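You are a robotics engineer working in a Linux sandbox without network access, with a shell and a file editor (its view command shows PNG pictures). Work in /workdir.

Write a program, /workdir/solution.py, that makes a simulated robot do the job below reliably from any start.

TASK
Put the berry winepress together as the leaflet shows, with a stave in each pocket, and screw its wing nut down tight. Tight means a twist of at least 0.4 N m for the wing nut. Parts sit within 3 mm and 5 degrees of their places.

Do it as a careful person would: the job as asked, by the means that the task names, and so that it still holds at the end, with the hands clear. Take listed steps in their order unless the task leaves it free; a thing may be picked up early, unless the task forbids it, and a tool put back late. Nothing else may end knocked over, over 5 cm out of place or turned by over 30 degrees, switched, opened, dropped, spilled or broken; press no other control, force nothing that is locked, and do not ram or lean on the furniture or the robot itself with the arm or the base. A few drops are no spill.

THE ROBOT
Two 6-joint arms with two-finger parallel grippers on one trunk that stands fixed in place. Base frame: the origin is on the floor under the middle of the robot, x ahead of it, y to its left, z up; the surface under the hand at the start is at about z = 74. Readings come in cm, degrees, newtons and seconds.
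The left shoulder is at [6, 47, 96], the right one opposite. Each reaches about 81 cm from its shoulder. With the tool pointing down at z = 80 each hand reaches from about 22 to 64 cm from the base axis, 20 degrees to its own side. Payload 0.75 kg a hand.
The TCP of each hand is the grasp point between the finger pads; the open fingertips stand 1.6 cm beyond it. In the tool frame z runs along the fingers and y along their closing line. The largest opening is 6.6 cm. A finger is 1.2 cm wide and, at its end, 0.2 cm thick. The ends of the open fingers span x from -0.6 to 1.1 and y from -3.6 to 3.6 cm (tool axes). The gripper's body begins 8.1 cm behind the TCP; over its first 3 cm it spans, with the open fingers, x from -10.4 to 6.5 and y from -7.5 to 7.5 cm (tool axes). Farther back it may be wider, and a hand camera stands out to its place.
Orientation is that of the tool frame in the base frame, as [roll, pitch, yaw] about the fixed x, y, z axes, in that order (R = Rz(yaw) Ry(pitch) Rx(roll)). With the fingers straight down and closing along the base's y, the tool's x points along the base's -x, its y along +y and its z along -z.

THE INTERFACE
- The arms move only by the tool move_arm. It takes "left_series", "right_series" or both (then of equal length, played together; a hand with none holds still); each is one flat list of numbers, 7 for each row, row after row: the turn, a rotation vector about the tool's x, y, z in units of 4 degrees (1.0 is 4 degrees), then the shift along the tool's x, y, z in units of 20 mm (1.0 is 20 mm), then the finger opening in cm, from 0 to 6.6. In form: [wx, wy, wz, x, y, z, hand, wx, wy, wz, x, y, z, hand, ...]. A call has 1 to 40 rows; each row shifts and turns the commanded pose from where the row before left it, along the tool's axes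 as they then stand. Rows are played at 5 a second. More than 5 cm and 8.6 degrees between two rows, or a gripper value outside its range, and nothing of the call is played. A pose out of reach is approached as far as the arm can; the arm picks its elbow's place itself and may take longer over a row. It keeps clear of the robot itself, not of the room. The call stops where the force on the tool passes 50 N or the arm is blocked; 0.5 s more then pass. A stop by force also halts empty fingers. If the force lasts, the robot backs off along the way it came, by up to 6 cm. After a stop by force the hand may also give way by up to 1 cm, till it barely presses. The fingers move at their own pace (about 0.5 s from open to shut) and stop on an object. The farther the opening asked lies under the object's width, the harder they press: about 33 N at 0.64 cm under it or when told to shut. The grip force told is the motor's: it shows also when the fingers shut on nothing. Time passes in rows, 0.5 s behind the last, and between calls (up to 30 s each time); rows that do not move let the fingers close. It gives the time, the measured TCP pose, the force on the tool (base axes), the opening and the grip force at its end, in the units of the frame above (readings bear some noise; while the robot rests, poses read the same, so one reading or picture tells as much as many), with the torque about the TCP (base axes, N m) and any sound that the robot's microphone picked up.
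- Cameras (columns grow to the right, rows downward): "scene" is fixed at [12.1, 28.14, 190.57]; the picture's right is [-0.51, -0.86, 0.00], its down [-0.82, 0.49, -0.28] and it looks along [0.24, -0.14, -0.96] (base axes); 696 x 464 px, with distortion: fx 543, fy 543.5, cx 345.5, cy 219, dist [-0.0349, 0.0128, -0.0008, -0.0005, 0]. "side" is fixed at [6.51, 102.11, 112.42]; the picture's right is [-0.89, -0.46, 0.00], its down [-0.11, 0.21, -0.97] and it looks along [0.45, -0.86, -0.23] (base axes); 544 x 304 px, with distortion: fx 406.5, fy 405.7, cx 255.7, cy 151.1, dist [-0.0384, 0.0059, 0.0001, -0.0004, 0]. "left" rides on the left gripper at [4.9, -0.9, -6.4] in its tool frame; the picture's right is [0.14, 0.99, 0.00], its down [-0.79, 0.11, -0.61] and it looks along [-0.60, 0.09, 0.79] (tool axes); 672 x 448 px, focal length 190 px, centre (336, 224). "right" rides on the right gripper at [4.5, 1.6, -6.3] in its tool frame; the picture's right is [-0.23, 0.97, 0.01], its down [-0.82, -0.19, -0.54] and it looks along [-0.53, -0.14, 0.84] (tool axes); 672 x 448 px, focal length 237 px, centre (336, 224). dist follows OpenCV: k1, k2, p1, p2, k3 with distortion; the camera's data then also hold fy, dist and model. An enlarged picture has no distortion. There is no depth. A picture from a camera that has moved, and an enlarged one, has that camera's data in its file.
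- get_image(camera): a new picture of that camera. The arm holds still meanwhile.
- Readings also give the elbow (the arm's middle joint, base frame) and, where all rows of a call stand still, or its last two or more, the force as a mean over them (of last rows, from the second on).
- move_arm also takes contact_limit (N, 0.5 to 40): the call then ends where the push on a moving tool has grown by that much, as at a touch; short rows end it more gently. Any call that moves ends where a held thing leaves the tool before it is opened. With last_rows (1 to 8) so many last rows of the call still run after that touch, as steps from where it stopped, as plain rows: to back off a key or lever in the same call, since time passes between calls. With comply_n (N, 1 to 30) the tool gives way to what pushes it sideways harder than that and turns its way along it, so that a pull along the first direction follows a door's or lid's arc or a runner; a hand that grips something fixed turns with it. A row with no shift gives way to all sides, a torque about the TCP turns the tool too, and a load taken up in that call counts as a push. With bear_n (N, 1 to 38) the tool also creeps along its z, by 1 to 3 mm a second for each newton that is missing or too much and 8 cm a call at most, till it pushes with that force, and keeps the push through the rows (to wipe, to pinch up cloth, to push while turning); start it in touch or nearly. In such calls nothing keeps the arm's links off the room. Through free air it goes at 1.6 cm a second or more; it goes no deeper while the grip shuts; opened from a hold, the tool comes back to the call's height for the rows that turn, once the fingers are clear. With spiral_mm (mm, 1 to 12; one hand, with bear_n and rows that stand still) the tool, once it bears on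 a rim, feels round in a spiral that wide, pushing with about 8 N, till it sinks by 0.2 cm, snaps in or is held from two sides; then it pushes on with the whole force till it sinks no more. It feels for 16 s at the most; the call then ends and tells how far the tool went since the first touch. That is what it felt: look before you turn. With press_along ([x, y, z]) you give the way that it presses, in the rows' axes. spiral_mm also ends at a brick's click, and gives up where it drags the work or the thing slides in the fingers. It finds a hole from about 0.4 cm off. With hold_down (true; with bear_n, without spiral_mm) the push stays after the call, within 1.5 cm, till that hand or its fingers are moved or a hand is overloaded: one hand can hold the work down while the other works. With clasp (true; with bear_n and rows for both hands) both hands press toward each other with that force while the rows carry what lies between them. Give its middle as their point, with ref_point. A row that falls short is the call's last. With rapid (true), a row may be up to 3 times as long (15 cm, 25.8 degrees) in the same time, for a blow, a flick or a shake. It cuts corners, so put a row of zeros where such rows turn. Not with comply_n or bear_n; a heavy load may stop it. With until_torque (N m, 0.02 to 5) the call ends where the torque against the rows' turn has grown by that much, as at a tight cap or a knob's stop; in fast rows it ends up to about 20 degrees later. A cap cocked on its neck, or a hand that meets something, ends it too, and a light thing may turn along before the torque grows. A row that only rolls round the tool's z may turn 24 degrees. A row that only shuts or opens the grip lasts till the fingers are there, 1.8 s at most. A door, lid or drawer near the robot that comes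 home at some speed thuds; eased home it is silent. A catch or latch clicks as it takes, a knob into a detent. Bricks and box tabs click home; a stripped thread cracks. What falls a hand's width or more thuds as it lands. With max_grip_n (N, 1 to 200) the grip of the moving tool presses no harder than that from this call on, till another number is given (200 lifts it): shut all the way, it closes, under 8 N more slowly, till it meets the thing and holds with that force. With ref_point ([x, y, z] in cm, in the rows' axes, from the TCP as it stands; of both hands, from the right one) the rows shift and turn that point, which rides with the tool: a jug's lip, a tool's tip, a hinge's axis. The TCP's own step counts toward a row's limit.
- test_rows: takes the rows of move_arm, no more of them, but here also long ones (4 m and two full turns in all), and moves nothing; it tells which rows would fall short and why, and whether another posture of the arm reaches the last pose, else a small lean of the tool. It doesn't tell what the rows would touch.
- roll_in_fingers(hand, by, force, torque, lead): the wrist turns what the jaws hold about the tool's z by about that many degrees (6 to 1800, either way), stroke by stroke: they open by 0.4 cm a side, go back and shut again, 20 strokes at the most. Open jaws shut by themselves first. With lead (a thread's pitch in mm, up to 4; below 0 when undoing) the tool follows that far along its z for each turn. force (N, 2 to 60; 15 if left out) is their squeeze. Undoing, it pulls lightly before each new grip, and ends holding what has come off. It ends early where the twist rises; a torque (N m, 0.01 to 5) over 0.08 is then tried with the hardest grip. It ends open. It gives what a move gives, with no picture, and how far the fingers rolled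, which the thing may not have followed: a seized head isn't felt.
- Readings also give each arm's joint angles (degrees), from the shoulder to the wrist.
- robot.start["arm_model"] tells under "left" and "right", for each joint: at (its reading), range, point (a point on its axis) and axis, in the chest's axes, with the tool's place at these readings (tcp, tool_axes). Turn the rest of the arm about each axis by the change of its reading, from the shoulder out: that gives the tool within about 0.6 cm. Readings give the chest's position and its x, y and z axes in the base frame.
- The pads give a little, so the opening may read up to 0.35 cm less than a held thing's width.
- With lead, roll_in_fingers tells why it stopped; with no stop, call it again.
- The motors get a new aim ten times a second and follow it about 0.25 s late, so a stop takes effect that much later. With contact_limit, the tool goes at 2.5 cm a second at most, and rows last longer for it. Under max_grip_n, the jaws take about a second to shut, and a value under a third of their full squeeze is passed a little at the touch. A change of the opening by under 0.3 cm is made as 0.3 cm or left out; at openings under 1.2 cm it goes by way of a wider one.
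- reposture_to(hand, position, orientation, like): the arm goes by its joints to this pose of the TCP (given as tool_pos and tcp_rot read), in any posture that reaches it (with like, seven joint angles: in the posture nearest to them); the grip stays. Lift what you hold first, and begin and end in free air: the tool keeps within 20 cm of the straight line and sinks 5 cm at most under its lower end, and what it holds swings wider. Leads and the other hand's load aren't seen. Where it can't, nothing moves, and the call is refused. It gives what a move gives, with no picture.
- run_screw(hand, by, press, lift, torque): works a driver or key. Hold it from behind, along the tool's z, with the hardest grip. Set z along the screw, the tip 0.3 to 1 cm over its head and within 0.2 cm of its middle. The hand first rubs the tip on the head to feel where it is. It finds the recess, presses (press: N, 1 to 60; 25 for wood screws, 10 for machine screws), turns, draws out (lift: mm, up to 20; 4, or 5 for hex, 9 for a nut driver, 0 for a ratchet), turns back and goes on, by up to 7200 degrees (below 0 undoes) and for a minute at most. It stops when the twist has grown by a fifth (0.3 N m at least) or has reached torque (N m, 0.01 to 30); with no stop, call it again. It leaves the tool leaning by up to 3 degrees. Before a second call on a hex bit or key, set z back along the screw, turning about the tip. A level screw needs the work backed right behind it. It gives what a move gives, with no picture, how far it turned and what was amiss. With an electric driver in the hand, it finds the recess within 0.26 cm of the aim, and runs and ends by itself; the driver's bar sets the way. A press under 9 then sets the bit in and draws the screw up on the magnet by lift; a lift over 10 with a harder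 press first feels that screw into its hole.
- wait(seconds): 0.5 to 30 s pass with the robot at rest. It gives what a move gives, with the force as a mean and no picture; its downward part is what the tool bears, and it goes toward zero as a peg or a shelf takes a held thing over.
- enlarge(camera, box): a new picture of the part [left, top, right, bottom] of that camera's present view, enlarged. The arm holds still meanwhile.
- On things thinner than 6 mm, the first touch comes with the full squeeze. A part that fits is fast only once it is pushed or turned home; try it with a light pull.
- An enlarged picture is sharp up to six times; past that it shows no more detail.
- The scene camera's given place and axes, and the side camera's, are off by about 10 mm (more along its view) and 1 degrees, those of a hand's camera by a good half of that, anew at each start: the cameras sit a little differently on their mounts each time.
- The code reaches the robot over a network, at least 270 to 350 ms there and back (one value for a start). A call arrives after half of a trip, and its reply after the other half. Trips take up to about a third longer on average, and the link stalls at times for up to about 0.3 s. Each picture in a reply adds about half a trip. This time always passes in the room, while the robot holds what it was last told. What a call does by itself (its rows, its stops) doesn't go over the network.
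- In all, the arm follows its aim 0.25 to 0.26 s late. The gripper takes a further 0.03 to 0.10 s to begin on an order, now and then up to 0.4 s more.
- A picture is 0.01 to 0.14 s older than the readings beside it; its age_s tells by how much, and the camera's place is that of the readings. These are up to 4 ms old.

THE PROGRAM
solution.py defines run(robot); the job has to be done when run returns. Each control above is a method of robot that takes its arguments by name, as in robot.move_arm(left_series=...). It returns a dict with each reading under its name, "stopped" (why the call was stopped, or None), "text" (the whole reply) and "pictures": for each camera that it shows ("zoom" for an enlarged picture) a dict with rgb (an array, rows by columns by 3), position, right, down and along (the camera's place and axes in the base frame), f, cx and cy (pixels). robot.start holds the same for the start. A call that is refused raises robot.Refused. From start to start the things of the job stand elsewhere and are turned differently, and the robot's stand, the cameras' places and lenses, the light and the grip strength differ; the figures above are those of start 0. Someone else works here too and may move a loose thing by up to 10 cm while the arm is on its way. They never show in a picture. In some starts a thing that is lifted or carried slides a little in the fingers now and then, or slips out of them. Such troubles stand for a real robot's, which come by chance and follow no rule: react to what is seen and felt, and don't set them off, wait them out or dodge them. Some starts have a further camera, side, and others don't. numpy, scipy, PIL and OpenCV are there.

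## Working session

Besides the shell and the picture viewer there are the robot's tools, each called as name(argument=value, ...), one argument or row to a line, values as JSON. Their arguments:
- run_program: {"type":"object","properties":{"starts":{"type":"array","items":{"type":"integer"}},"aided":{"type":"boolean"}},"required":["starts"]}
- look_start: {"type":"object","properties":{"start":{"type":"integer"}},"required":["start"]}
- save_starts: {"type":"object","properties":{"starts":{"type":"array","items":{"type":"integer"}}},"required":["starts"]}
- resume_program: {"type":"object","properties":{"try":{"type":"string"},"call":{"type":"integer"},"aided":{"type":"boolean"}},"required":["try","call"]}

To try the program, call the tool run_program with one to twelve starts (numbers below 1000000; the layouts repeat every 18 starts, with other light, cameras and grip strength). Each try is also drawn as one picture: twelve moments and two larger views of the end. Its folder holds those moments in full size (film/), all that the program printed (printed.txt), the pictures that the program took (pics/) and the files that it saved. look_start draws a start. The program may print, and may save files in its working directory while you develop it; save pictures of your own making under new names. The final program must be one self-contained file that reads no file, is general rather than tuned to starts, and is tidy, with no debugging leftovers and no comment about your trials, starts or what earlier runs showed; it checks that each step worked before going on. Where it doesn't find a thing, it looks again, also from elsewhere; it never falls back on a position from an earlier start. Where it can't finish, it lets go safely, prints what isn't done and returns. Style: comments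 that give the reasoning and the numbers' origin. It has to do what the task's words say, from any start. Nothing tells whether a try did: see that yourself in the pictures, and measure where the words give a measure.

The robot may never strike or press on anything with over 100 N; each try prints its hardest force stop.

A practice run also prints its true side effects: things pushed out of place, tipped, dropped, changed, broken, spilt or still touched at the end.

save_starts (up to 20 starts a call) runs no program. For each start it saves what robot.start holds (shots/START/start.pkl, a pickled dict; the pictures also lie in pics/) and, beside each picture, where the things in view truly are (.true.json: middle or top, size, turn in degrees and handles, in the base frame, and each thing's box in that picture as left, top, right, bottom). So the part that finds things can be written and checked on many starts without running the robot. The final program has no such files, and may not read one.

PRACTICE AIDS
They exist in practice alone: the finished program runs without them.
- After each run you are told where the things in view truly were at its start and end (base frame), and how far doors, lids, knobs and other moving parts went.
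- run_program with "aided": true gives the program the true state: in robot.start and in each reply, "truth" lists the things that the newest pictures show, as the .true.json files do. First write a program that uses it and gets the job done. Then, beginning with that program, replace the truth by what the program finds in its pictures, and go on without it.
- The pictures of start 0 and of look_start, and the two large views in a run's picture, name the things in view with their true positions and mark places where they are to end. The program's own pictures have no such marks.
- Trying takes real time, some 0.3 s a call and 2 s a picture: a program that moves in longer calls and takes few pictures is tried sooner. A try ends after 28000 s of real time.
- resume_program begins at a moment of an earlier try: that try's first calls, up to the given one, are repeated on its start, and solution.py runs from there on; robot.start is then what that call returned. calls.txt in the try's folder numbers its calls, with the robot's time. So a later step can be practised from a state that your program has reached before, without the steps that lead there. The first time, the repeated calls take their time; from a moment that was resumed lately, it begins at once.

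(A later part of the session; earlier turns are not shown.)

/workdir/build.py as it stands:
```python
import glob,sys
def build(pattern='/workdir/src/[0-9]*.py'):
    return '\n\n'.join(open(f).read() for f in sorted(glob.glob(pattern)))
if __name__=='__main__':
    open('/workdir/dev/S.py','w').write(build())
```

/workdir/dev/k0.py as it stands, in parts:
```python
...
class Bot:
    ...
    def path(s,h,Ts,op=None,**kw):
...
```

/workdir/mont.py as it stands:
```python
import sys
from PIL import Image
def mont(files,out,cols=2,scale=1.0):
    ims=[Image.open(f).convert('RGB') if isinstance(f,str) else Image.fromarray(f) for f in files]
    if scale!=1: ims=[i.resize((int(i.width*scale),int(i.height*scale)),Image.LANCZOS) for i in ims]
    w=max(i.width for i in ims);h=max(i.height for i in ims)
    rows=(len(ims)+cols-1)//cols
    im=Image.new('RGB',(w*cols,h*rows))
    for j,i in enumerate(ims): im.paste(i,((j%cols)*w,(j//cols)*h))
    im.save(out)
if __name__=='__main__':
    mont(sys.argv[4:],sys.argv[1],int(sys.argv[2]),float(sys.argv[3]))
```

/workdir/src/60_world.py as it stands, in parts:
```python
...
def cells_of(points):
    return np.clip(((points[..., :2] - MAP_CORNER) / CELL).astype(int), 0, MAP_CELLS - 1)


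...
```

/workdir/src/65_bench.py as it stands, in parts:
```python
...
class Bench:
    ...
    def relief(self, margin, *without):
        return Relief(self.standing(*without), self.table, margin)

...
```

```bash
cd /workdir && cat src/80_skills.py dev/dv.py dev/t_plan.py show.py
```

```text
# --------------------------------------------------------------------------
# Skills: taking a part, seeing how it sits in the fingers, putting it in.
# --------------------------------------------------------------------------


class Seat:
    """Where a part is to go: its pose there, the height above that at which it first
    meets its counterpart, the height from which it comes straight down, and the
    greatest height from which it may be left to slide home."""

    def __init__(self, T, entry, lift, fall):
        self.T, self.entry, self.lift, self.fall = T, entry, lift, fall


class Fitter:
    def __init__(self, bench):
        self.bench = bench

    def seat(self, name, pocket=0):
        s, base = self.bench.scale, self.bench.base.T
        if name == "stave":
            T = base @ pose(rot_z((18 + 36 * pocket) * DEG)) @ pose(rot_z(90 * DEG), (s * POCKET_RADIUS, 0, s * POCKET_FLOOR))
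            return Seat(T, s * (DECK - POCKET_FLOOR), s * STAVE_LENGTH + 2, 1.0)
        if name == "hoop":
            return Seat(shifted(base, s * (POCKET_FLOOR + STAVE_LENGTH - 1.3) * UP), 1.3 * s, 8, 0.3)
        height = {"drain disc": 0, "pressing plate": 1.8, "spacer block": 5.4, "thrust collar": 8.0, "wing nut": 9.2}[name]
        entry = s * (SPINDLE_TOP - DECK - height)
        return Seat(shifted(base, s * (DECK + height) * UP), entry, entry + 2, 2.0)

    def reliefs(self, without=None):
        return [self.bench.relief(margin, without) for margin in (0.1, 0.4)]

    def plan(self, thing, seat):
        arms, grasps = self.bench.arms, grasps_for(thing.name, self.bench.scale)
        source = Access(arms, self.reliefs(), grasps, likenesses(thing.name, thing.T), 10 if thing.name == "stave" else 6)
        poses = likenesses("drain disc" if thing.name == "wing nut" else thing.name, seat.T)
        return Move(arms, grasps, source, Access(arms, self.reliefs(thing), grasps, poses, seat.lift, seat.fall))

    def watch(self, arm):
        """Parks an arm out of the other's reach, with its camera on the press."""
        place = arm.shoulder * [1, 0.9, 1] + [24, 0, 10]
        sight = apply(self.bench.base.T, 12 * UP) - place
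        tilt = np.arctan2(norm(sight[:2]), -sight[2]) - 5 * DEG
        q = arm.posture(pose(rot_z(bearing(sight)) @ rot_y(np.pi - tilt), place))
        if norm(q - arm.goal) > 0.05:
            self.bench.travel(arm, q, 3)
            arm.fingers(WIDE)

    def rise(self, arm):
        """Lifts the hand straight up until it and its load are clear of everything."""
        T, points = arm.tool(arm.goal), arm.hand.points(arm.width())
        if arm.load is not None:
            points = np.vstack([points, apply(arm.hold, arm.load.body.points)])
        heights = np.arange(0, max(self.bench.relief(1.6).depth(T, points), 0) + 2.5, 0.5)
        reachable = np.logical_and.accumulate(leeway(arm.posture(shifted(T, heights[:, None] * UP))) > -3 * DEG)
        arm.line(shifted(T, heights[reachable].max(initial=0) * UP))

    def group(self, thing):
        """The things that move as one with a thing, and their body in the frame of the first."""
        bench = self.bench
        for rack in bench.named("rack"):
            slots = (rack.T @ slot_poses(bench.scale))[:, :3, 3]
            staves = [stave for stave in bench.standing() if stave.name == "stave" and norm(slots - stave.T[:3, 3]).min() < 0.7]
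            if thing in staves:
                return [rack] + staves, loaded_rack_body(bench.scale, [inv(rack.T) @ stave.T for stave in staves])
        return [thing], thing.body

    def sight(self, arm, thing):
        bench = self.bench
        things, body = self.group(thing)
        T = things[0].T
        view = arm.view(surroundings(body, T, 1.5))
        others = bench.scenery(view, *things)
        slack = [0.6, 0.6, 0.1, 0.004, 0.004, 0 if thing.name in ROUND_PARTS else 0.06]
        fit = refine([view], body, sweep(view, body, T, 1.0, others)[1], slack, others, prior=T)
        trace("fit", "take", [view], body, fit, others)
        trace("  moved by", untwist(inv(T) @ fit.T))
        if fit.score < 0.3:
            raise Trouble(f"the {thing.name} is not where it was")
        for member in things:
            member.T = fit.T @ inv(T) @ member.T

    def take(self, thing, move):
        bench, arm, grasp = self.bench, move.arm, move.grasp
        self.watch(bench.other(arm))
        thing.T, arm.opening = move.source, WIDE
        T = thing.T @ grasp.T
        height = max(bench.relief(1.6).depth(T, arm.hand.points(WIDE)) + 2, 4)
        bench.travel(arm, arm.posture(shifted(T, height * UP)))
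        self.sight(arm, thing)
        T = thing.T @ grasp.T
        arm.opening = grasp.opening
        arm.line(shifted(T, 2.2 * UP))
        arm.settle(shifted(T, 2.2 * UP), PAD, 0.12)
        arm.line(T, 0.5)
        arm.settle(T, PAD, 0.12)
        width = arm.fingers(0)
        trace("  gripped", width, grasp.width, arm.miss(T, PAD))
        if not -0.45 < width - grasp.width < 0.3:
            raise Trouble(f"the fingers missed the {thing.name}")
        hold = inv(arm.tool()) @ thing.T
        arm.load, arm.hold = thing, shifted(hold, -apply(hold @ grasp.T, PAD) * [0, 1, 0])
        arm.line(shifted(T, 2 * UP), 0.4)
        self.rise(arm)

    def inspect_hold(self, arm):
        """Measures how the load sits in the fingers, with the cameras of both hands."""
        bench, thing, tool = self.bench, arm.load, arm.tool()
        T = tool @ arm.hold
        views = [camera.view(surroundings(thing.body, T, 1.5)) for camera in (arm, bench.other(arm))]
        others = bench.scenery(views[0], thing)
        slack = about(inv(arm.hold) @ pose(p=PAD), [0.4, 0.1, 0.4, 0.04, 0.1, 0.04])
        fit = refine(views, thing.body, T, slack, others, (24, 16, 12, 8, 5, 3, 2, 2))
        trace("  slid", untwist(pose(p=-PAD) @ inv(tool) @ fit.T @ inv(arm.hold) @ pose(p=PAD)) / [1, 1, 1, DEG, DEG, DEG], round(fit.score, 2))
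        trace("fit", "hold", views, thing.body, fit, others)
        if fit.score < 0.3:
            raise Trouble(f"the {thing.name} is not seen in the fingers")
        arm.hold = inv(tool) @ fit.T

    def put(self, move, seat):
        bench, arm, thing = self.bench, move.arm, move.arm.load

        def tool_at(height):
            return shifted(move.target, height * UP) @ inv(arm.hold)

        bench.travel(arm, arm.posture(tool_at(seat.lift)))
        self.inspect_hold(arm)
        foot = arm.hold[:3, 3]
        arm.line(tool_at(seat.lift - 0.8))
        arm.settle(tool_at(seat.lift - 0.8), foot, 0.15)
        arm.line(tool_at(seat.entry + 0.4), 0.6)
        arm.settle(tool_at(seat.entry + 0.4), foot)
        for height in (seat.entry - 0.7, move.fall):
            arm.line(tool_at(height), 0.3)
            trace("  down", round(height, 2), arm.miss(tool_at(height), foot), arm.link.reading[arm.name + "_force"])
        self.inspect_hold(arm)
        arm.fingers(move.grasp.release)
        arm.load, thing.T = None, move.target
        self.rise(arm)
        arm.fingers(WIDE)
        views = [camera.view(surroundings(thing.body, thing.T, 1.5)) for camera in (arm, bench.other(arm))]
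        others = bench.scenery(views[0], thing)
        fit = refine(views, thing.body, thing.T, [0.2, 0.2, 0.5, 0.04, 0.04, 0.04], others, (24, 16, 12, 8, 5, 3, 2, 2))
        trace("fit", "check", views, thing.body, fit, others)
        trace("  sits", untwist(inv(thing.T) @ fit.T) / [1, 1, 1, DEG, DEG, DEG])
import sys; sys.path.insert(0,'/workdir')
import pickle, os
import build
open('/tmp/S%d.py'%os.getpid(),'w').write(build.build()); exec(compile(build.build(),'/tmp/S%d.py'%os.getpid(),'exec'))
from mont import mont
np.set_printoptions(precision=2,suppress=True,linewidth=220)
def camT(c):
    R=np.stack([c['right'],c['down'],c['along']],1); u,_,v=np.linalg.svd(R); return pose(u@v,c['position'])
def draw(view,body,T,others=(),im=None,z=1,txt=None):
    if im is None: im=cv2.resize((255*(view.rgb/255.)**.75).astype(np.uint8),None,fx=z,fy=z,interpolation=cv2.INTER_CUBIC)
    o=Outline(view,body,T,others,1500)
    if len(o):
        g,w=o.offsets(view,2)
        for p,gi,wi in zip(o.pixels,g,w):
            c=(0,255,255) if abs(gi)<1.5 and wi>.3 else (255,255,0)
            cv2.circle(im,tuple(int(round(v)) for v in ((p+.5)*z-.5)*16),12,c,-1,cv2.LINE_AA,4)
    if txt: cv2.putText(im,txt,(5,22),0,.7,(255,255,255),2)
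    return im
def render(view,things,step=2):
    px=np.mgrid[0:view.size[1]:step,0:view.size[0]:step][::-1].transpose(1,2,0).astype(float)
    c=cast(things,view.T[:3,3],view.rays(px.reshape(-1,2)))[1]
    return cv2.resize(np.nan_to_num(c).reshape(px.shape[0],px.shape[1],3).clip(0,255).astype(np.uint8),tuple(view.size),interpolation=0)
def bundle(make,par,free,obs,reaches,sig=0.3,verbose=True):
    """obs: list of dict(view,T,slack,others,s). Solves model params and poses."""
    for reach in reaches:
        n=len(free); Hs=np.eye(n)/sig**2; gs=np.zeros(n); keep=[]; cache={}
        for o in obs:
            s=o.get('s',1)
            if s not in cache:
                cache[s]=(make(par,s),[make({**par,k:par[k]+1e-5},s) for k in free])
            body,alts=cache[s]; v=o['view']; T=o['T']
            ol=Outline(v,body,T,o.get('others',()),3000)
            if len(ol)<12: keep.append(None); continue
            eye=apply(inv(T),v.T[:3,3]); allp=body.edges(eye)[0]
            from scipy.spatial import cKDTree
            idx=cKDTree(allp).query(ol.local)[1]
            gap,worth=ol.offsets(v,reach)
            depth=(apply(T,ol.local)-v.T[:3,3])@v.T[:3,2]; skew=(ol.normals*(ol.pixels-v.middle)).sum(1)
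            pull=np.c_[ol.normals*v.f,-skew]/depth[:,None]@v.T[:3,:3].T@T[:3,:3]
            J=np.c_[pull,np.cross(ol.local,pull)]
            K=[]
            for a in alts:
                ap=a.edges(eye)[0]
                K.append(((ap[idx]-ol.local)/1e-5*pull).sum(1) if len(ap)==len(allp) else 0*gap)
            K=np.array(K).T.reshape(len(gap),n)
            w=worth/(1+(gap/(.4*reach))**2)**2
            A=J.T@(J*w[:,None])+np.diag(1/np.array(o['slack'])**2); B=J.T@(K*w[:,None]); Ai=np.linalg.inv(A); g=J.T@(w*gap)
            Hs+=K.T@(K*w[:,None])-B.T@Ai@B; gs+=K.T@(w*gap)-B.T@Ai@g; keep.append((Ai,B,g)); o['score']=((abs(gap)<1.5)&(worth>.3)).mean()
        d=np.linalg.solve(Hs,gs) if n else np.zeros(0)
        for k,x in zip(free,d): par[k]+=x
        for o,kp in zip(obs,keep):
            if kp: o['T']=o['T']@twist(kp[0]@(kp[2]-kp[1]@d))
    if verbose:
        sd=np.sqrt(np.diag(np.linalg.inv(Hs)))
        print(' '.join('%s=%.3f(%d)'%(k,par[k],1000*e) for k,e in zip(free,sd)),'score %.3f'%np.mean([o.get('score',0) for o in obs]))
    return par
def plot(series,size=(1200,170),title=''):
    W,H=size; im=np.full((H,W,3),255,np.uint8); S=[np.asarray(s,float) for s in series]
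    lo=min(s.min() for s in S); hi=max(s.max() for s in S)+1e-9
    for s,c in zip(S,[(200,0,0),(0,0,220),(0,150,0),(200,120,0),(120,0,160),(0,0,0)]):
        p=np.c_[np.linspace(10,W-10,len(s)),H-8-(s-lo)/(hi-lo)*(H-16)].astype(np.int32); cv2.polylines(im,[p],False,c,1,cv2.LINE_AA)
        for x in p: cv2.circle(im,tuple(int(v) for v in x),2,c,-1)
    cv2.putText(im,'%s %.2f..%.2f'%(title,lo,hi),(5,14),0,.45,(0,0,0),1); im[-1]=0
    return im
def trace(*a): pass
import json
def shot(s):
    d=pickle.load(open(f'/workdir/shots/{s}/start.pkl','rb')); p=dict(d['pictures']['scene'])
    K=np.array([[p['f'],0,p['cx']-.5],[0,p.get('fy',p['f']),p['cy']-.5],[0,0,1]]); K2=K.copy(); K2[1,1]=p['f']
    if 'dist' in p: p['rgb']=cv2.undistort(p['rgb'],K,np.array(p['dist'],float),None,K2)
    return View(p,camT(p)),json.load(open(f'/workdir/shots/{s}/pics/000_scene.true.json'))['things']
def loadfit(run,n):
    d=pickle.load(open(f'/workdir/runs/{run}/fits/{n:03d}.pkl','rb')); d['views']=[View(*v) for v in d['views']]; return d
from harness import *
for run,n in (('012_start1',71),('012_start11',78)):
    job,b,_,_=pickle.load(open(f'/workdir/runs/{run}/states/{n}.pkl','rb')); F=Fitter(b); print(len(b.arms[0].hand.shut))
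    for t in b.things:
        if t.name in LOOSE_PARTS and t.T is not None:
            t0=time.time(); m=F.plan(t,F.seat(t.name)); print(t.name,'%.1f'%m.cost,m.arm.name,m.grasp.tag,m.fall,'%.1fs'%(time.time()-t0))
    G=grasps_for('stave',b.scale); R=F.reliefs(); t0=time.time()
    S=[Access(b.arms,R,G,likenesses('stave',t.T),10) for t in b.named('stave')]
    P=[Access(b.arms,R,G,likenesses('stave',F.seat('stave',k).T),10,1.) for k in range(10)]
    for s in S: print(' '.join('%4.1f%s%s%2d%s'%(m.cost,m.arm.name[0],'FE'[m.grasp.tag[0]>0],m.grasp.tag[1],' r'[m.grasp.tag[2]]) if m.cost<99 else '    -    ' for m in [Move(b.arms,G,s,p) for p in P]))
    print(time.time()-t0)
import sys; from mont import mont
import cv2,numpy as np
run=sys.argv[1]; ims=[]
for n in sys.argv[2:]:
    im=cv2.imread(f'/workdir/runs/{run}/fits/{int(n):03d}.jpg')[...,::-1]
    ims+=[np.ascontiguousarray(im[:,i:i+672]) for i in range(0,im.shape[1],672)]
n=len(ims); mont(ims,'/tmp/a.png',2 if n<=4 else 3 if n in(5,6,9) else 4,1 if n<=2 else .8 if n<=4 else .65 if n<=6 else .55)
```

run_program(
  starts=[1,10,11,12,13,14,15,16,17],
  aided=true,
)

```text
start 1: the program ran to its end; ended at 237 s after 82 calls; force stops 0; side effects: none; picture: runs/026_start1/film.png
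truly, at the start (base frame, cm): stave middle [37.8, 27.4, 78.8], turned 85.0 degrees; stave middle [37.5, 23.6, 78.8], turned 85.0 degrees; stave middle [37.2, 19.7, 78.8], turned -97.0 degrees; stave middle [36.8, 15.9, 78.8], turned 85.0 degrees; stave middle [36.5, 12.1, 78.8], turned 85.0 degrees; stave middle [44.5, -25.7, 78.8], turned 62.0 degrees; stave middle [42.7, -29.1, 78.8], turned 62.0 degrees; stave middle [40.9, -32.5, 78.8], turned 62.0 degrees; stave middle [39.2, -35.9, 78.8], turned 62.0 degrees; stave middle [37.4, -39.3, 78.8], turned -116.0 degrees; drain disc middle [54.4, 26.0, 75.1], turned 180.0 degrees; pressing plate middle [36.9, 3.3, 75.9], turned 47.0 degrees; spacer block middle [34.7, -52.1, 75.5], turned -76.0 degrees; thrust collar middle [54.0, -24.8, 74.8], turned -112.0 degrees; hoop middle [58.4, 7.2, 75.9], turned 90.0 degrees; wing nut middle [61.8, -48.5, 75.8], turned -71.0 degrees
truly, at the end (base frame, cm): stave middle [37.8, 27.4, 78.8], turned 85.0 degrees; stave middle [37.5, 23.6, 78.8], turned 85.0 degrees; stave middle [37.2, 19.7, 78.8], turned -97.0 degrees; stave middle [36.8, 15.9, 78.8], turned 85.0 degrees; stave middle [36.5, 12.1, 78.8], turned 85.0 degrees; stave middle [44.5, -25.7, 78.8], turned 62.0 degrees; stave middle [42.7, -29.1, 78.8], turned 62.0 degrees; stave middle [40.9, -32.5, 78.8], turned 62.0 degrees; stave middle [39.2, -35.9, 78.8], turned 62.0 degrees; stave middle [37.4, -39.3, 78.8], turned -116.0 degrees; drain disc middle [54.4, 26.0, 75.1], turned 180.0 degrees; pressing plate middle [36.9, 3.3, 75.9], turned 47.0 degrees; spacer block middle [34.7, -52.1, 75.5], turned -76.0 degrees; thrust collar middle [54.0, -24.8, 74.8], turned -112.0 degrees; hoop middle [58.4, 7.2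, 75.9], turned 90.0 degrees; wing nut middle [61.8, -48.5, 75.8], turned -71.0 degrees

start 10: the program ran to its end; ended at 243 s after 84 calls; force stops 0; side effects: none; picture: runs/026_start10/film.png
truly, at the start (base frame, cm): stave middle [37.7, 29.5, 79.5], turned 84.0 degrees; stave middle [37.3, 25.7, 79.5], turned 84.0 degrees; stave middle [37.0, 21.9, 79.5], turned 84.0 degrees; stave middle [36.6, 18.1, 79.5], turned 84.0 degrees; stave middle [36.2, 14.3, 79.5], turned 84.0 degrees; stave middle [37.0, -11.9, 79.5], turned 77.0 degrees; stave middle [36.1, -15.6, 79.5], turned 77.0 degrees; stave middle [35.3, -19.3, 79.5], turned 77.0 degrees; stave middle [34.4, -23.0, 79.5], turned 77.0 degrees; stave middle [33.6, -26.7, 79.5], turned 77.0 degrees; drain disc middle [66.0, -15.6, 75.8], turned -133.0 degrees; pressing plate middle [38.3, -1.5, 76.7], turned -6.0 degrees; spacer block middle [57.7, 33.5, 76.2], turned 100.0 degrees; thrust collar middle [59.6, -32.5, 75.5], turned 14.0 degrees; hoop middle [54.4, 15.1, 76.7], turned 150.0 degrees; wing nut middle [39.2, -42.5, 76.6], turned -179.0 degrees
truly, at the end (base frame, cm): stave middle [37.7, 29.5, 79.5], turned 84.0 degrees; stave middle [37.3, 25.7, 79.5], turned 84.0 degrees; stave middle [37.0, 21.9, 79.5], turned 84.0 degrees; stave middle [36.6, 18.1, 79.5], turned 84.0 degrees; stave middle [36.2, 14.3, 79.5], turned 84.0 degrees; stave middle [37.0, -11.9, 79.5], turned 77.0 degrees; stave middle [36.1, -15.6, 79.5], turned 77.0 degrees; stave middle [35.3, -19.3, 79.5], turned 77.0 degrees; stave middle [34.4, -23.0, 79.5], turned 77.0 degrees; stave middle [33.6, -26.7, 79.5], turned 77.0 degrees; drain disc middle [66.0, -15.6, 75.8], turned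 -133.0 degrees; pressing plate middle [38.3, -1.5, 76.7], turned -6.0 degrees; spacer block middle [57.7, 33.5, 76.2], turned 100.0 degrees; thrust collar middle [59.6, -32.5, 75.5], turned 14.0 degrees; hoop middle [54.4, 15.1, 76.7], turned 150.0 degrees; wing nut middle [39.2, -42.5, 76.6], turned -179.0 degrees

start 11: the program ran to its end; ended at 241 s after 86 calls; force stops 0; side effects: none; picture: runs/026_start11/film.png
truly, at the start (base frame, cm): stave middle [45.7, 29.0, 77.9], turned 85.0 degrees; stave middle [45.2, 25.2, 77.9], turned 83.0 degrees; stave middle [44.8, 21.4, 77.9], turned 83.0 degrees; stave middle [44.3, 17.5, 77.9], turned 83.0 degrees; stave middle [43.9, 13.7, 77.9], turned 83.0 degrees; stave middle [47.2, -13.8, 77.9], turned 105.0 degrees; stave middle [48.2, -17.5, 77.9], turned 105.0 degrees; stave middle [49.2, -21.2, 77.9], turned 105.0 degrees; stave middle [50.1, -25.0, 77.9], turned 105.0 degrees; stave middle [51.1, -28.7, 77.9], turned 105.0 degrees; drain disc middle [63.3, -23.1, 74.2], turned 29.0 degrees; pressing plate middle [41.2, 4.1, 75.0], turned -127.0 degrees; spacer block middle [56.4, 45.7, 74.6], turned 59.0 degrees; thrust collar middle [49.7, -43.1, 73.9], turned 162.0 degrees; hoop middle [65.7, 14.7, 75.0], turned -167.0 degrees; wing nut middle [42.4, -39.3, 74.9], turned -116.0 degrees
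truly, at the end (base frame, cm): stave middle [45.7, 29.0, 77.9], turned 85.0 degrees; stave middle [45.2, 25.2, 77.9], turned 83.0 degrees; stave middle [44.8, 21.4, 77.9], turned 83.0 degrees; stave middle [44.3, 17.5, 77.9], turned 83.0 degrees; stave middle [43.9, 13.7, 77.9], turned 83.0 degrees; stave middle [47.2, -13.8, 77.9], turned 105.0 degrees; stave middle [48.2, -17.5, 77.9], turned 105.0 degrees; stave middle [49.2, -21.2, 77.9], turned 105.0 degrees; stave middle [50.1, -25.0, 77.9], turned 105.0 degrees; stave middle [51.1, -28.7, 77.9], turned 105.0 degrees; drain disc middle [63.3, -23.1, 74.2], turned 29.0 degrees; pressing plate middle [41.2, 4.1, 75.0], turned -127.0 degrees; spacer block middle [56.4, 45.7, 74.6], turned 59.0 degrees; thrust collar middle [49.7, -43.1, 73.9], turned 162.0 degrees; hoop middle [65.7, 14.7, 75.0], turned -167.0 degrees; wing nut middle [42.4, -39.3, 74.9], turned -116.0 degrees

start 12: the program ran to its end; ended at 247 s after 82 calls; force stops 0; side effects: none; picture: runs/026_start12/film.png
truly, at the start (base frame, cm): stave middle [34.4, 25.7, 77.8], turned 92.0 degrees; stave middle [34.6, 21.9, 77.8], turned 91.0 degrees; stave middle [34.7, 18.0, 77.8], turned -84.0 degrees; stave middle [34.9, 14.2, 77.8], turned -88.0 degrees; stave middle [35.0, 10.4, 77.8], turned 92.0 degrees; stave middle [30.3, -10.6, 77.8], turned 85.0 degrees; stave middle [30.0, -14.4, 77.8], turned 85.0 degrees; stave middle [29.7, -18.3, 77.8], turned -98.0 degrees; stave middle [29.4, -22.1, 77.8], turned 85.0 degrees; stave middle [29.1, -25.9, 77.8], turned 85.0 degrees; drain disc middle [39.1, 38.4, 74.0], turned -12.0 degrees; pressing plate middle [55.9, 18.0, 74.9], turned -141.0 degrees; spacer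 block middle [38.0, -48.7, 74.4], turned -147.0 degrees; thrust collar middle [37.0, -35.2, 73.7], turned -102.0 degrees; hoop middle [53.9, -17.2, 74.9], turned 132.0 degrees; wing nut middle [69.5, -26.0, 74.8], turned 112.0 degrees
truly, at the end (base frame, cm): stave middle [34.4, 25.7, 77.8], turned 92.0 degrees; stave middle [34.6, 21.9, 77.8], turned 91.0 degrees; stave middle [34.7, 18.0, 77.8], turned -84.0 degrees; stave middle [34.9, 14.2, 77.8], turned -88.0 degrees; stave middle [35.0, 10.4, 77.8], turned 92.0 degrees; stave middle [30.3, -10.6, 77.8], turned 85.0 degrees; stave middle [30.0, -14.4, 77.8], turned 85.0 degrees; stave middle [29.7, -18.3, 77.8], turned -98.0 degrees; stave middle [29.4, -22.1, 77.8], turned 85.0 degrees; stave middle [29.1, -25.9, 77.8], turned 85.0 degrees; drain disc middle [39.1, 38.4, 74.0], turned -12.0 degrees; pressing plate middle [55.9, 18.0, 74.9], turned -141.0 degrees; spacer block middle [38.0, -48.7, 74.4], turned -147.0 degrees; thrust collar middle [37.0, -35.2, 73.7], turned -102.0 degrees; hoop middle [53.9, -17.2, 74.9], turned 132.0 degrees; wing nut middle [69.5, -26.0, 74.8], turned 112.0 degrees

start 13: the program ran to its end; ended at 237 s after 84 calls; force stops 0; side effects: none; picture: runs/026_start13/film.png
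truly, at the start (base frame, cm): stave middle [33.8, 41.5, 78.4], turned 95.0 degrees; stave middle [34.1, 37.3, 78.4], turned 95.0 degrees; stave middle [34.4, 33.1, 78.4], turned 95.0 degrees; stave middle [34.8, 28.9, 78.4], turned 95.0 degrees; stave middle [35.1, 24.6, 78.4], turned 95.0 degrees; stave middle [41.7, -6.1, 78.4], turned 89.0 degrees; stave middle [41.7, -10.3, 78.4], turned 89.0 degrees; stave middle [41.6, -14.6, 78.4], turned 91.0 degrees; stave middle [41.5, -18.8, 78.4], turned 89.0 degrees; stave middle [41.4, -23.1, 78.4], turned 89.0 degrees; drain disc middle [48.6, 58.0, 74.2], turned 16.0 degrees; pressing plate middle [36.7, 14.4, 75.2], turned 145.0 degrees; spacer block middle [67.4, -39.7, 74.7], turned 110.0 degrees; thrust collar middle [61.8, -7.9, 73.9], turned -102.0 degrees; hoop middle [57.0, 30.3, 75.2], turned -25.0 degrees; wing nut middle [51.9, -6.6, 75.1], turned -69.0 degrees
truly, at the end (base frame, cm): stave middle [33.8, 41.5, 78.4], turned 95.0 degrees; stave middle [34.1, 37.3, 78.4], turned 95.0 degrees; stave middle [34.4, 33.1, 78.4], turned 95.0 degrees; stave middle [34.8, 28.9, 78.4], turned 95.0 degrees; stave middle [35.1, 24.6, 78.4], turned 95.0 degrees; stave middle [41.7, -6.1, 78.4], turned 89.0 degrees; stave middle [41.7, -10.3, 78.4], turned 89.0 degrees; stave middle [41.6, -14.6, 78.4], turned 91.0 degrees; stave middle [41.5, -18.8, 78.4], turned 89.0 degrees; stave middle [41.4, -23.1, 78.4], turned 89.0 degrees; drain disc middle [48.6, 58.0, 74.2], turned 16.0 degrees; pressing plate middle [36.7, 14.4, 75.2], turned 145.0 degrees; spacer block middle [67.4, -39.7, 74.7], turned 110.0 degrees; thrust collar middle [61.8, -7.9, 73.9], turned -102.0 degrees; hoop middle [57.0, 30.3, 75.2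], turned -25.0 degrees; wing nut middle [51.9, -6.6, 75.1], turned -69.0 degrees

start 14: the program ran to its end; ended at 247 s after 83 calls; force stops 0; side effects: none; picture: runs/026_start14/film.png
truly, at the start (base frame, cm): stave middle [39.5, 22.9, 78.8], turned 90.0 degrees; stave middle [39.5, 18.8, 78.8], turned 90.0 degrees; stave middle [39.6, 14.7, 78.8], turned 90.0 degrees; stave middle [39.6, 10.6, 78.8], turned 90.0 degrees; stave middle [39.6, 6.4, 78.8], turned 90.0 degrees; stave middle [30.7, -23.9, 78.8], turned 75.0 degrees; stave middle [29.6, -27.9, 78.8], turned 75.0 degrees; stave middle [28.6, -31.9, 78.8], turned 75.0 degrees; stave middle [27.6, -35.9, 78.8], turned 75.0 degrees; stave middle [26.5, -39.9, 78.8], turned 75.0 degrees; drain disc middle [63.0, 30.0, 74.8], turned -164.0 degrees; pressing plate middle [54.0, 9.9, 75.7], turned -143.0 degrees; spacer block middle [55.5, -19.1, 75.2], turned -10.0 degrees; thrust collar middle [65.9, -20.6, 74.5], turned -98.0 degrees; hoop middle [58.3, -37.4, 75.7], turned -117.0 degrees; wing nut middle [34.3, -2.0, 75.6], turned 26.0 degrees
truly, at the end (base frame, cm): stave middle [39.5, 22.9, 78.8], turned 90.0 degrees; stave middle [39.5, 18.8, 78.8], turned 90.0 degrees; stave middle [39.6, 14.7, 78.8], turned 90.0 degrees; stave middle [39.6, 10.6, 78.8], turned 90.0 degrees; stave middle [39.6, 6.4, 78.8], turned 90.0 degrees; stave middle [30.7, -23.9, 78.8], turned 75.0 degrees; stave middle [29.6, -27.9, 78.8], turned 75.0 degrees; stave middle [28.6, -31.9, 78.8], turned 75.0 degrees; stave middle [27.6, -35.9, 78.8], turned 75.0 degrees; stave middle [26.5, -39.9, 78.8], turned 75.0 degrees; drain disc middle [63.0, 30.0, 74.8], turned -164.0 degrees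; pressing plate middle [54.0, 9.9, 75.7], turned -143.0 degrees; spacer block middle [55.5, -19.1, 75.2], turned -10.0 degrees; thrust collar middle [65.9, -20.6, 74.5], turned -98.0 degrees; hoop middle [58.3, -37.4, 75.7], turned -117.0 degrees; wing nut middle [34.3, -2.0, 75.6], turned 26.0 degrees

start 15: the program ran to its end; ended at 240 s after 91 calls; force stops 0; side effects: none; picture: runs/026_start15/film.png
truly, at the start (base frame, cm): stave middle [34.5, 15.9, 78.5], turned -92.0 degrees; stave middle [34.3, 11.7, 78.5], turned -90.0 degrees; stave middle [34.2, 7.5, 78.5], turned 88.0 degrees; stave middle [34.0, 3.3, 78.5], turned 88.0 degrees; stave middle [33.8, -0.9, 78.5], turned 88.0 degrees; stave middle [31.9, -27.6, 78.5], turned -98.0 degrees; stave middle [31.3, -31.8, 78.5], turned 82.0 degrees; stave middle [30.7, -36.0, 78.5], turned 82.0 degrees; stave middle [30.2, -40.1, 78.5], turned 82.0 degrees; stave middle [29.6, -44.3, 78.5], turned 82.0 degrees; drain disc middle [47.7, 17.6, 74.4], turned 43.0 degrees; pressing plate middle [42.2, -25.9, 75.4], turned 179.0 degrees; spacer block middle [56.0, -20.3, 74.8], turned -4.0 degrees; thrust collar middle [54.2, -46.0, 74.1], turned -56.0 degrees; hoop middle [27.1, -12.7, 75.4], turned -24.0 degrees; wing nut middle [65.3, -45.4, 75.3], turned 20.0 degrees
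truly, at the end (base frame, cm): stave middle [34.5, 15.9, 78.5], turned -92.0 degrees; stave middle [34.3, 11.7, 78.5], turned -90.0 degrees; stave middle [34.2, 7.5, 78.5], turned 88.0 degrees; stave middle [34.0, 3.3, 78.5], turned 88.0 degrees; stave middle [33.8, -0.9, 78.5], turned 88.0 degrees; stave middle [31.9, -27.6, 78.5], turned -98.0 degrees; stave middle [31.3, -31.8, 78.5], turned 82.0 degrees; stave middle [30.7, -36.0, 78.5], turned 82.0 degrees; stave middle [30.2, -40.1, 78.5], turned 82.0 degrees; stave middle [29.6, -44.3, 78.5], turned 82.0 degrees; drain disc middle [47.7, 17.6, 74.4], turned 43.0 degrees; pressing plate middle [42.2, -25.9, 75.4], turned 179.0 degrees; spacer block middle [56.0, -20.3, 74.8], turned -4.0 degrees; thrust collar middle [54.2, -46.0, 74.1], turned -56.0 degrees; hoop middle [27.1, -12.7, 75.4], turned -24.0 degrees; wing nut middle [65.3, -45.4, 75.3], turned 20.0 degrees

start 16: the program ran to its end; ended at 228 s after 82 calls; force stops 0; side effects: none; picture: runs/026_start16/film.png
truly, at the start (base frame, cm): stave middle [48.4, 26.5, 78.9], turned 100.0 degrees; stave middle [49.0, 22.9, 78.9], turned 97.0 degrees; stave middle [49.7, 19.2, 78.9], turned 100.0 degrees; stave middle [50.4, 15.6, 78.9], turned 100.0 degrees; stave middle [51.0, 11.9, 78.9], turned 100.0 degrees; stave middle [36.1, -10.6, 78.9], turned 80.0 degrees; stave middle [35.5, -14.2, 78.9], turned 80.0 degrees; stave middle [34.8, -17.9, 78.9], turned 80.0 degrees; stave middle [34.1, -21.6, 78.9], turned 80.0 degrees; stave middle [33.5, -25.2, 78.9], turned -102.0 degrees; drain disc middle [50.2, 42.2, 75.3], turned 151.0 degrees; pressing plate middle [64.2, 37.4, 76.1], turned 44.0 degrees; spacer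 block middle [37.0, 8.0, 75.6], turned -93.0 degrees; thrust collar middle [23.7, -20.3, 75.0], turned -168.0 degrees; hoop middle [46.1, -28.2, 76.1], turned 33.0 degrees; wing nut middle [38.8, -42.2, 76.0], turned -21.0 degrees
truly, at the end (base frame, cm): stave middle [48.4, 26.5, 78.9], turned 100.0 degrees; stave middle [49.0, 22.9, 78.9], turned 97.0 degrees; stave middle [49.7, 19.2, 78.9], turned 100.0 degrees; stave middle [50.4, 15.6, 78.9], turned 100.0 degrees; stave middle [51.0, 11.9, 78.9], turned 100.0 degrees; stave middle [36.1, -10.6, 78.9], turned 80.0 degrees; stave middle [35.5, -14.2, 78.9], turned 80.0 degrees; stave middle [34.8, -17.9, 78.9], turned 80.0 degrees; stave middle [34.1, -21.6, 78.9], turned 80.0 degrees; stave middle [33.5, -25.2, 78.9], turned -102.0 degrees; drain disc middle [50.2, 42.2, 75.3], turned 151.0 degrees; pressing plate middle [64.2, 37.4, 76.1], turned 44.0 degrees; spacer block middle [37.0, 8.0, 75.6], turned -93.0 degrees; thrust collar middle [23.7, -20.3, 75.0], turned -168.0 degrees; hoop middle [46.1, -28.2, 76.1], turned 33.0 degrees; wing nut middle [38.8, -42.2, 76.0], turned -21.0 degrees

start 17: the program ran to its end; ended at 266 s after 93 calls; force stops 0; side effects: none; picture: runs/026_start17/film.png
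truly, at the start (base frame, cm): stave middle [48.6, 34.8, 78.6], turned 74.0 degrees; stave middle [47.5, 31.0, 78.6], turned 74.0 degrees; stave middle [46.4, 27.2, 78.6], turned 74.0 degrees; stave middle [45.4, 23.4, 78.6], turned 74.0 degrees; stave middle [44.3, 19.6, 78.6], turned -104.0 degrees; stave middle [47.6, -17.7, 78.6], turned 47.0 degrees; stave middle [44.7, -20.4, 78.6], turned 43.0 degrees; stave middle [41.9, -23.1, 78.6], turned -135.0 degrees; stave middle [39.0, -25.8, 78.6], turned 43.0 degrees; stave middle [36.2, -28.5, 78.6], turned 43.0 degrees; drain disc middle [58.3, 50.0, 74.8], turned -104.0 degrees; pressing plate middle [65.8, -31.9, 75.6], turned 177.0 degrees; spacer block middle [32.3, -7.7, 75.2], turned 98.0 degrees; thrust collar middle [42.2, -44.2, 74.5], turned 63.0 degrees; hoop middle [58.9, 28.3, 75.6], turned 98.0 degrees; wing nut middle [67.5, -13.5, 75.5], turned 69.0 degrees
truly, at the end (base frame, cm): stave middle [48.6, 34.8, 78.6], turned 74.0 degrees; stave middle [47.5, 31.0, 78.6], turned 74.0 degrees; stave middle [46.4, 27.2, 78.6], turned 74.0 degrees; stave middle [45.4, 23.4, 78.6], turned 74.0 degrees; stave middle [44.3, 19.6, 78.6], turned -104.0 degrees; stave middle [47.6, -17.7, 78.6], turned 47.0 degrees; stave middle [44.7, -20.4, 78.6], turned 43.0 degrees; stave middle [41.9, -23.1, 78.6], turned -135.0 degrees; stave middle [39.0, -25.8, 78.6], turned 43.0 degrees; stave middle [36.2, -28.5, 78.6], turned 43.0 degrees; drain disc middle [58.3, 50.0, 74.8], turned -104.0 degrees; pressing plate middle [65.8, -31.9, 75.6], turned 177.0 degrees; spacer block middle [32.3, -7.7, 75.2], turned 98.0 degrees; thrust collar middle [42.2, -44.2, 74.5], turned 63.0 degrees; hoop middle [58.9,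 28.3, 75.6], turned 98.0 degrees; wing nut middle [67.5, -13.5, 75.5], turned 69.0 degrees
```

```bash
cd /workdir && for d in runs/026_*; do echo $d $(grep calibrated $d/trace.txt | cut -c1-100) maxerr $(grep ERR $d/trace.txt | awk '{print $NF}' | sort -n | tail -1); done; mkdir -p dev/states; for d in runs/025_* runs/026_*; do s=${d##*start}; f=$(ls $d/states/*.pkl); cp $f dev/states/$s.pkl; echo -n "$s:$(basename $d):$(basename $f .pkl) "; done; python - <<'E'
import sys; sys.path.insert(0,'dev')
from harness import *
ims=[]
for s in range(18):
    job,b,_,_=pickle.load(open(f'dev/states/{s}.pkl','rb'))
    z=b.relief(0).z-b.table
    im=cv2.applyColorMap(np.clip(np.sqrt(np.maximum(z,0))*60,0,255).astype(np.uint8),cv2.COLORMAP_JET)
    for a in b.arms:
        c=cells_of(a.shoulder)
        for r in (60,70): cv2.circle(im,(int(c[1]),int(c[0])),r*10,(255,255,255),2)
    im=np.ascontiguousarray(im[150:900,100:1500][::-1,::-1,::-1]); cv2.putText(im,str(s),(10,70),0,2.5,(255,255,255),5)
    ims.append(im)
mont(ims,'/tmp/a.png',4,.3)
E
```

```text
runs/026_start1 [61] calibrated [53.18 -9.16 74.43] yaw -7.6 scale 0.9582 left 0.70 n 24 maxerr 0.53
runs/026_start10 [63] calibrated [55.1 -1.84 75.07] yaw -7.8 scale 0.9498 left 0.49 n 24 maxerr 0.4
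runs/026_start11 [60] calibrated [58.08 3.7 73.38] yaw -6.4 scale 0.9622 left 0.61 n 24 maxerr 0.46
runs/026_start12 [61] calibrated [50.27 -1.34 73.35] yaw -6.3 scale 0.9574 left 0.95 n 24 maxerr 0.62
runs/026_start13 [63] calibrated [55.81 9.69 73.29] yaw -28.4 scale 1.0603 left 0.55 n 24 maxerr 0.72
runs/026_start14 [62] calibrated [52.98 -6.46 73.97] yaw -11.2 scale 1.0305 left 0.51 n 24 maxerr 0.5
runs/026_start15 [64] calibrated [ 47.76 -11.05 73.52] yaw -2.1 scale 1.0511 left 0.74 n 24 maxerr 0.45
runs/026_start16 [61] calibrated [53.83 -1.75 74.59] yaw 22.8 scale 0.9293 left 0.72 n 24 maxerr 0.64
runs/026_start17 [61] calibrated [57.68 1.74 73.95] yaw -10.3 scale 0.9802 left 0.61 n 23 maxerr 0.4
0:025_start0:80 2:025_start2:86 3:025_start3:93 4:025_start4:98 5:025_start5:80 6:025_start6:82 7:025_start7:80 8:025_start8:80 9:025_start9:92 1:026_start1:80 10:026_start10:82 11:026_start11:84 12:026_start12:80 13:026_start13:82 14:026_start14:81 15:026_start15:89 16:026_start16:80 17:026_start17:91 
```

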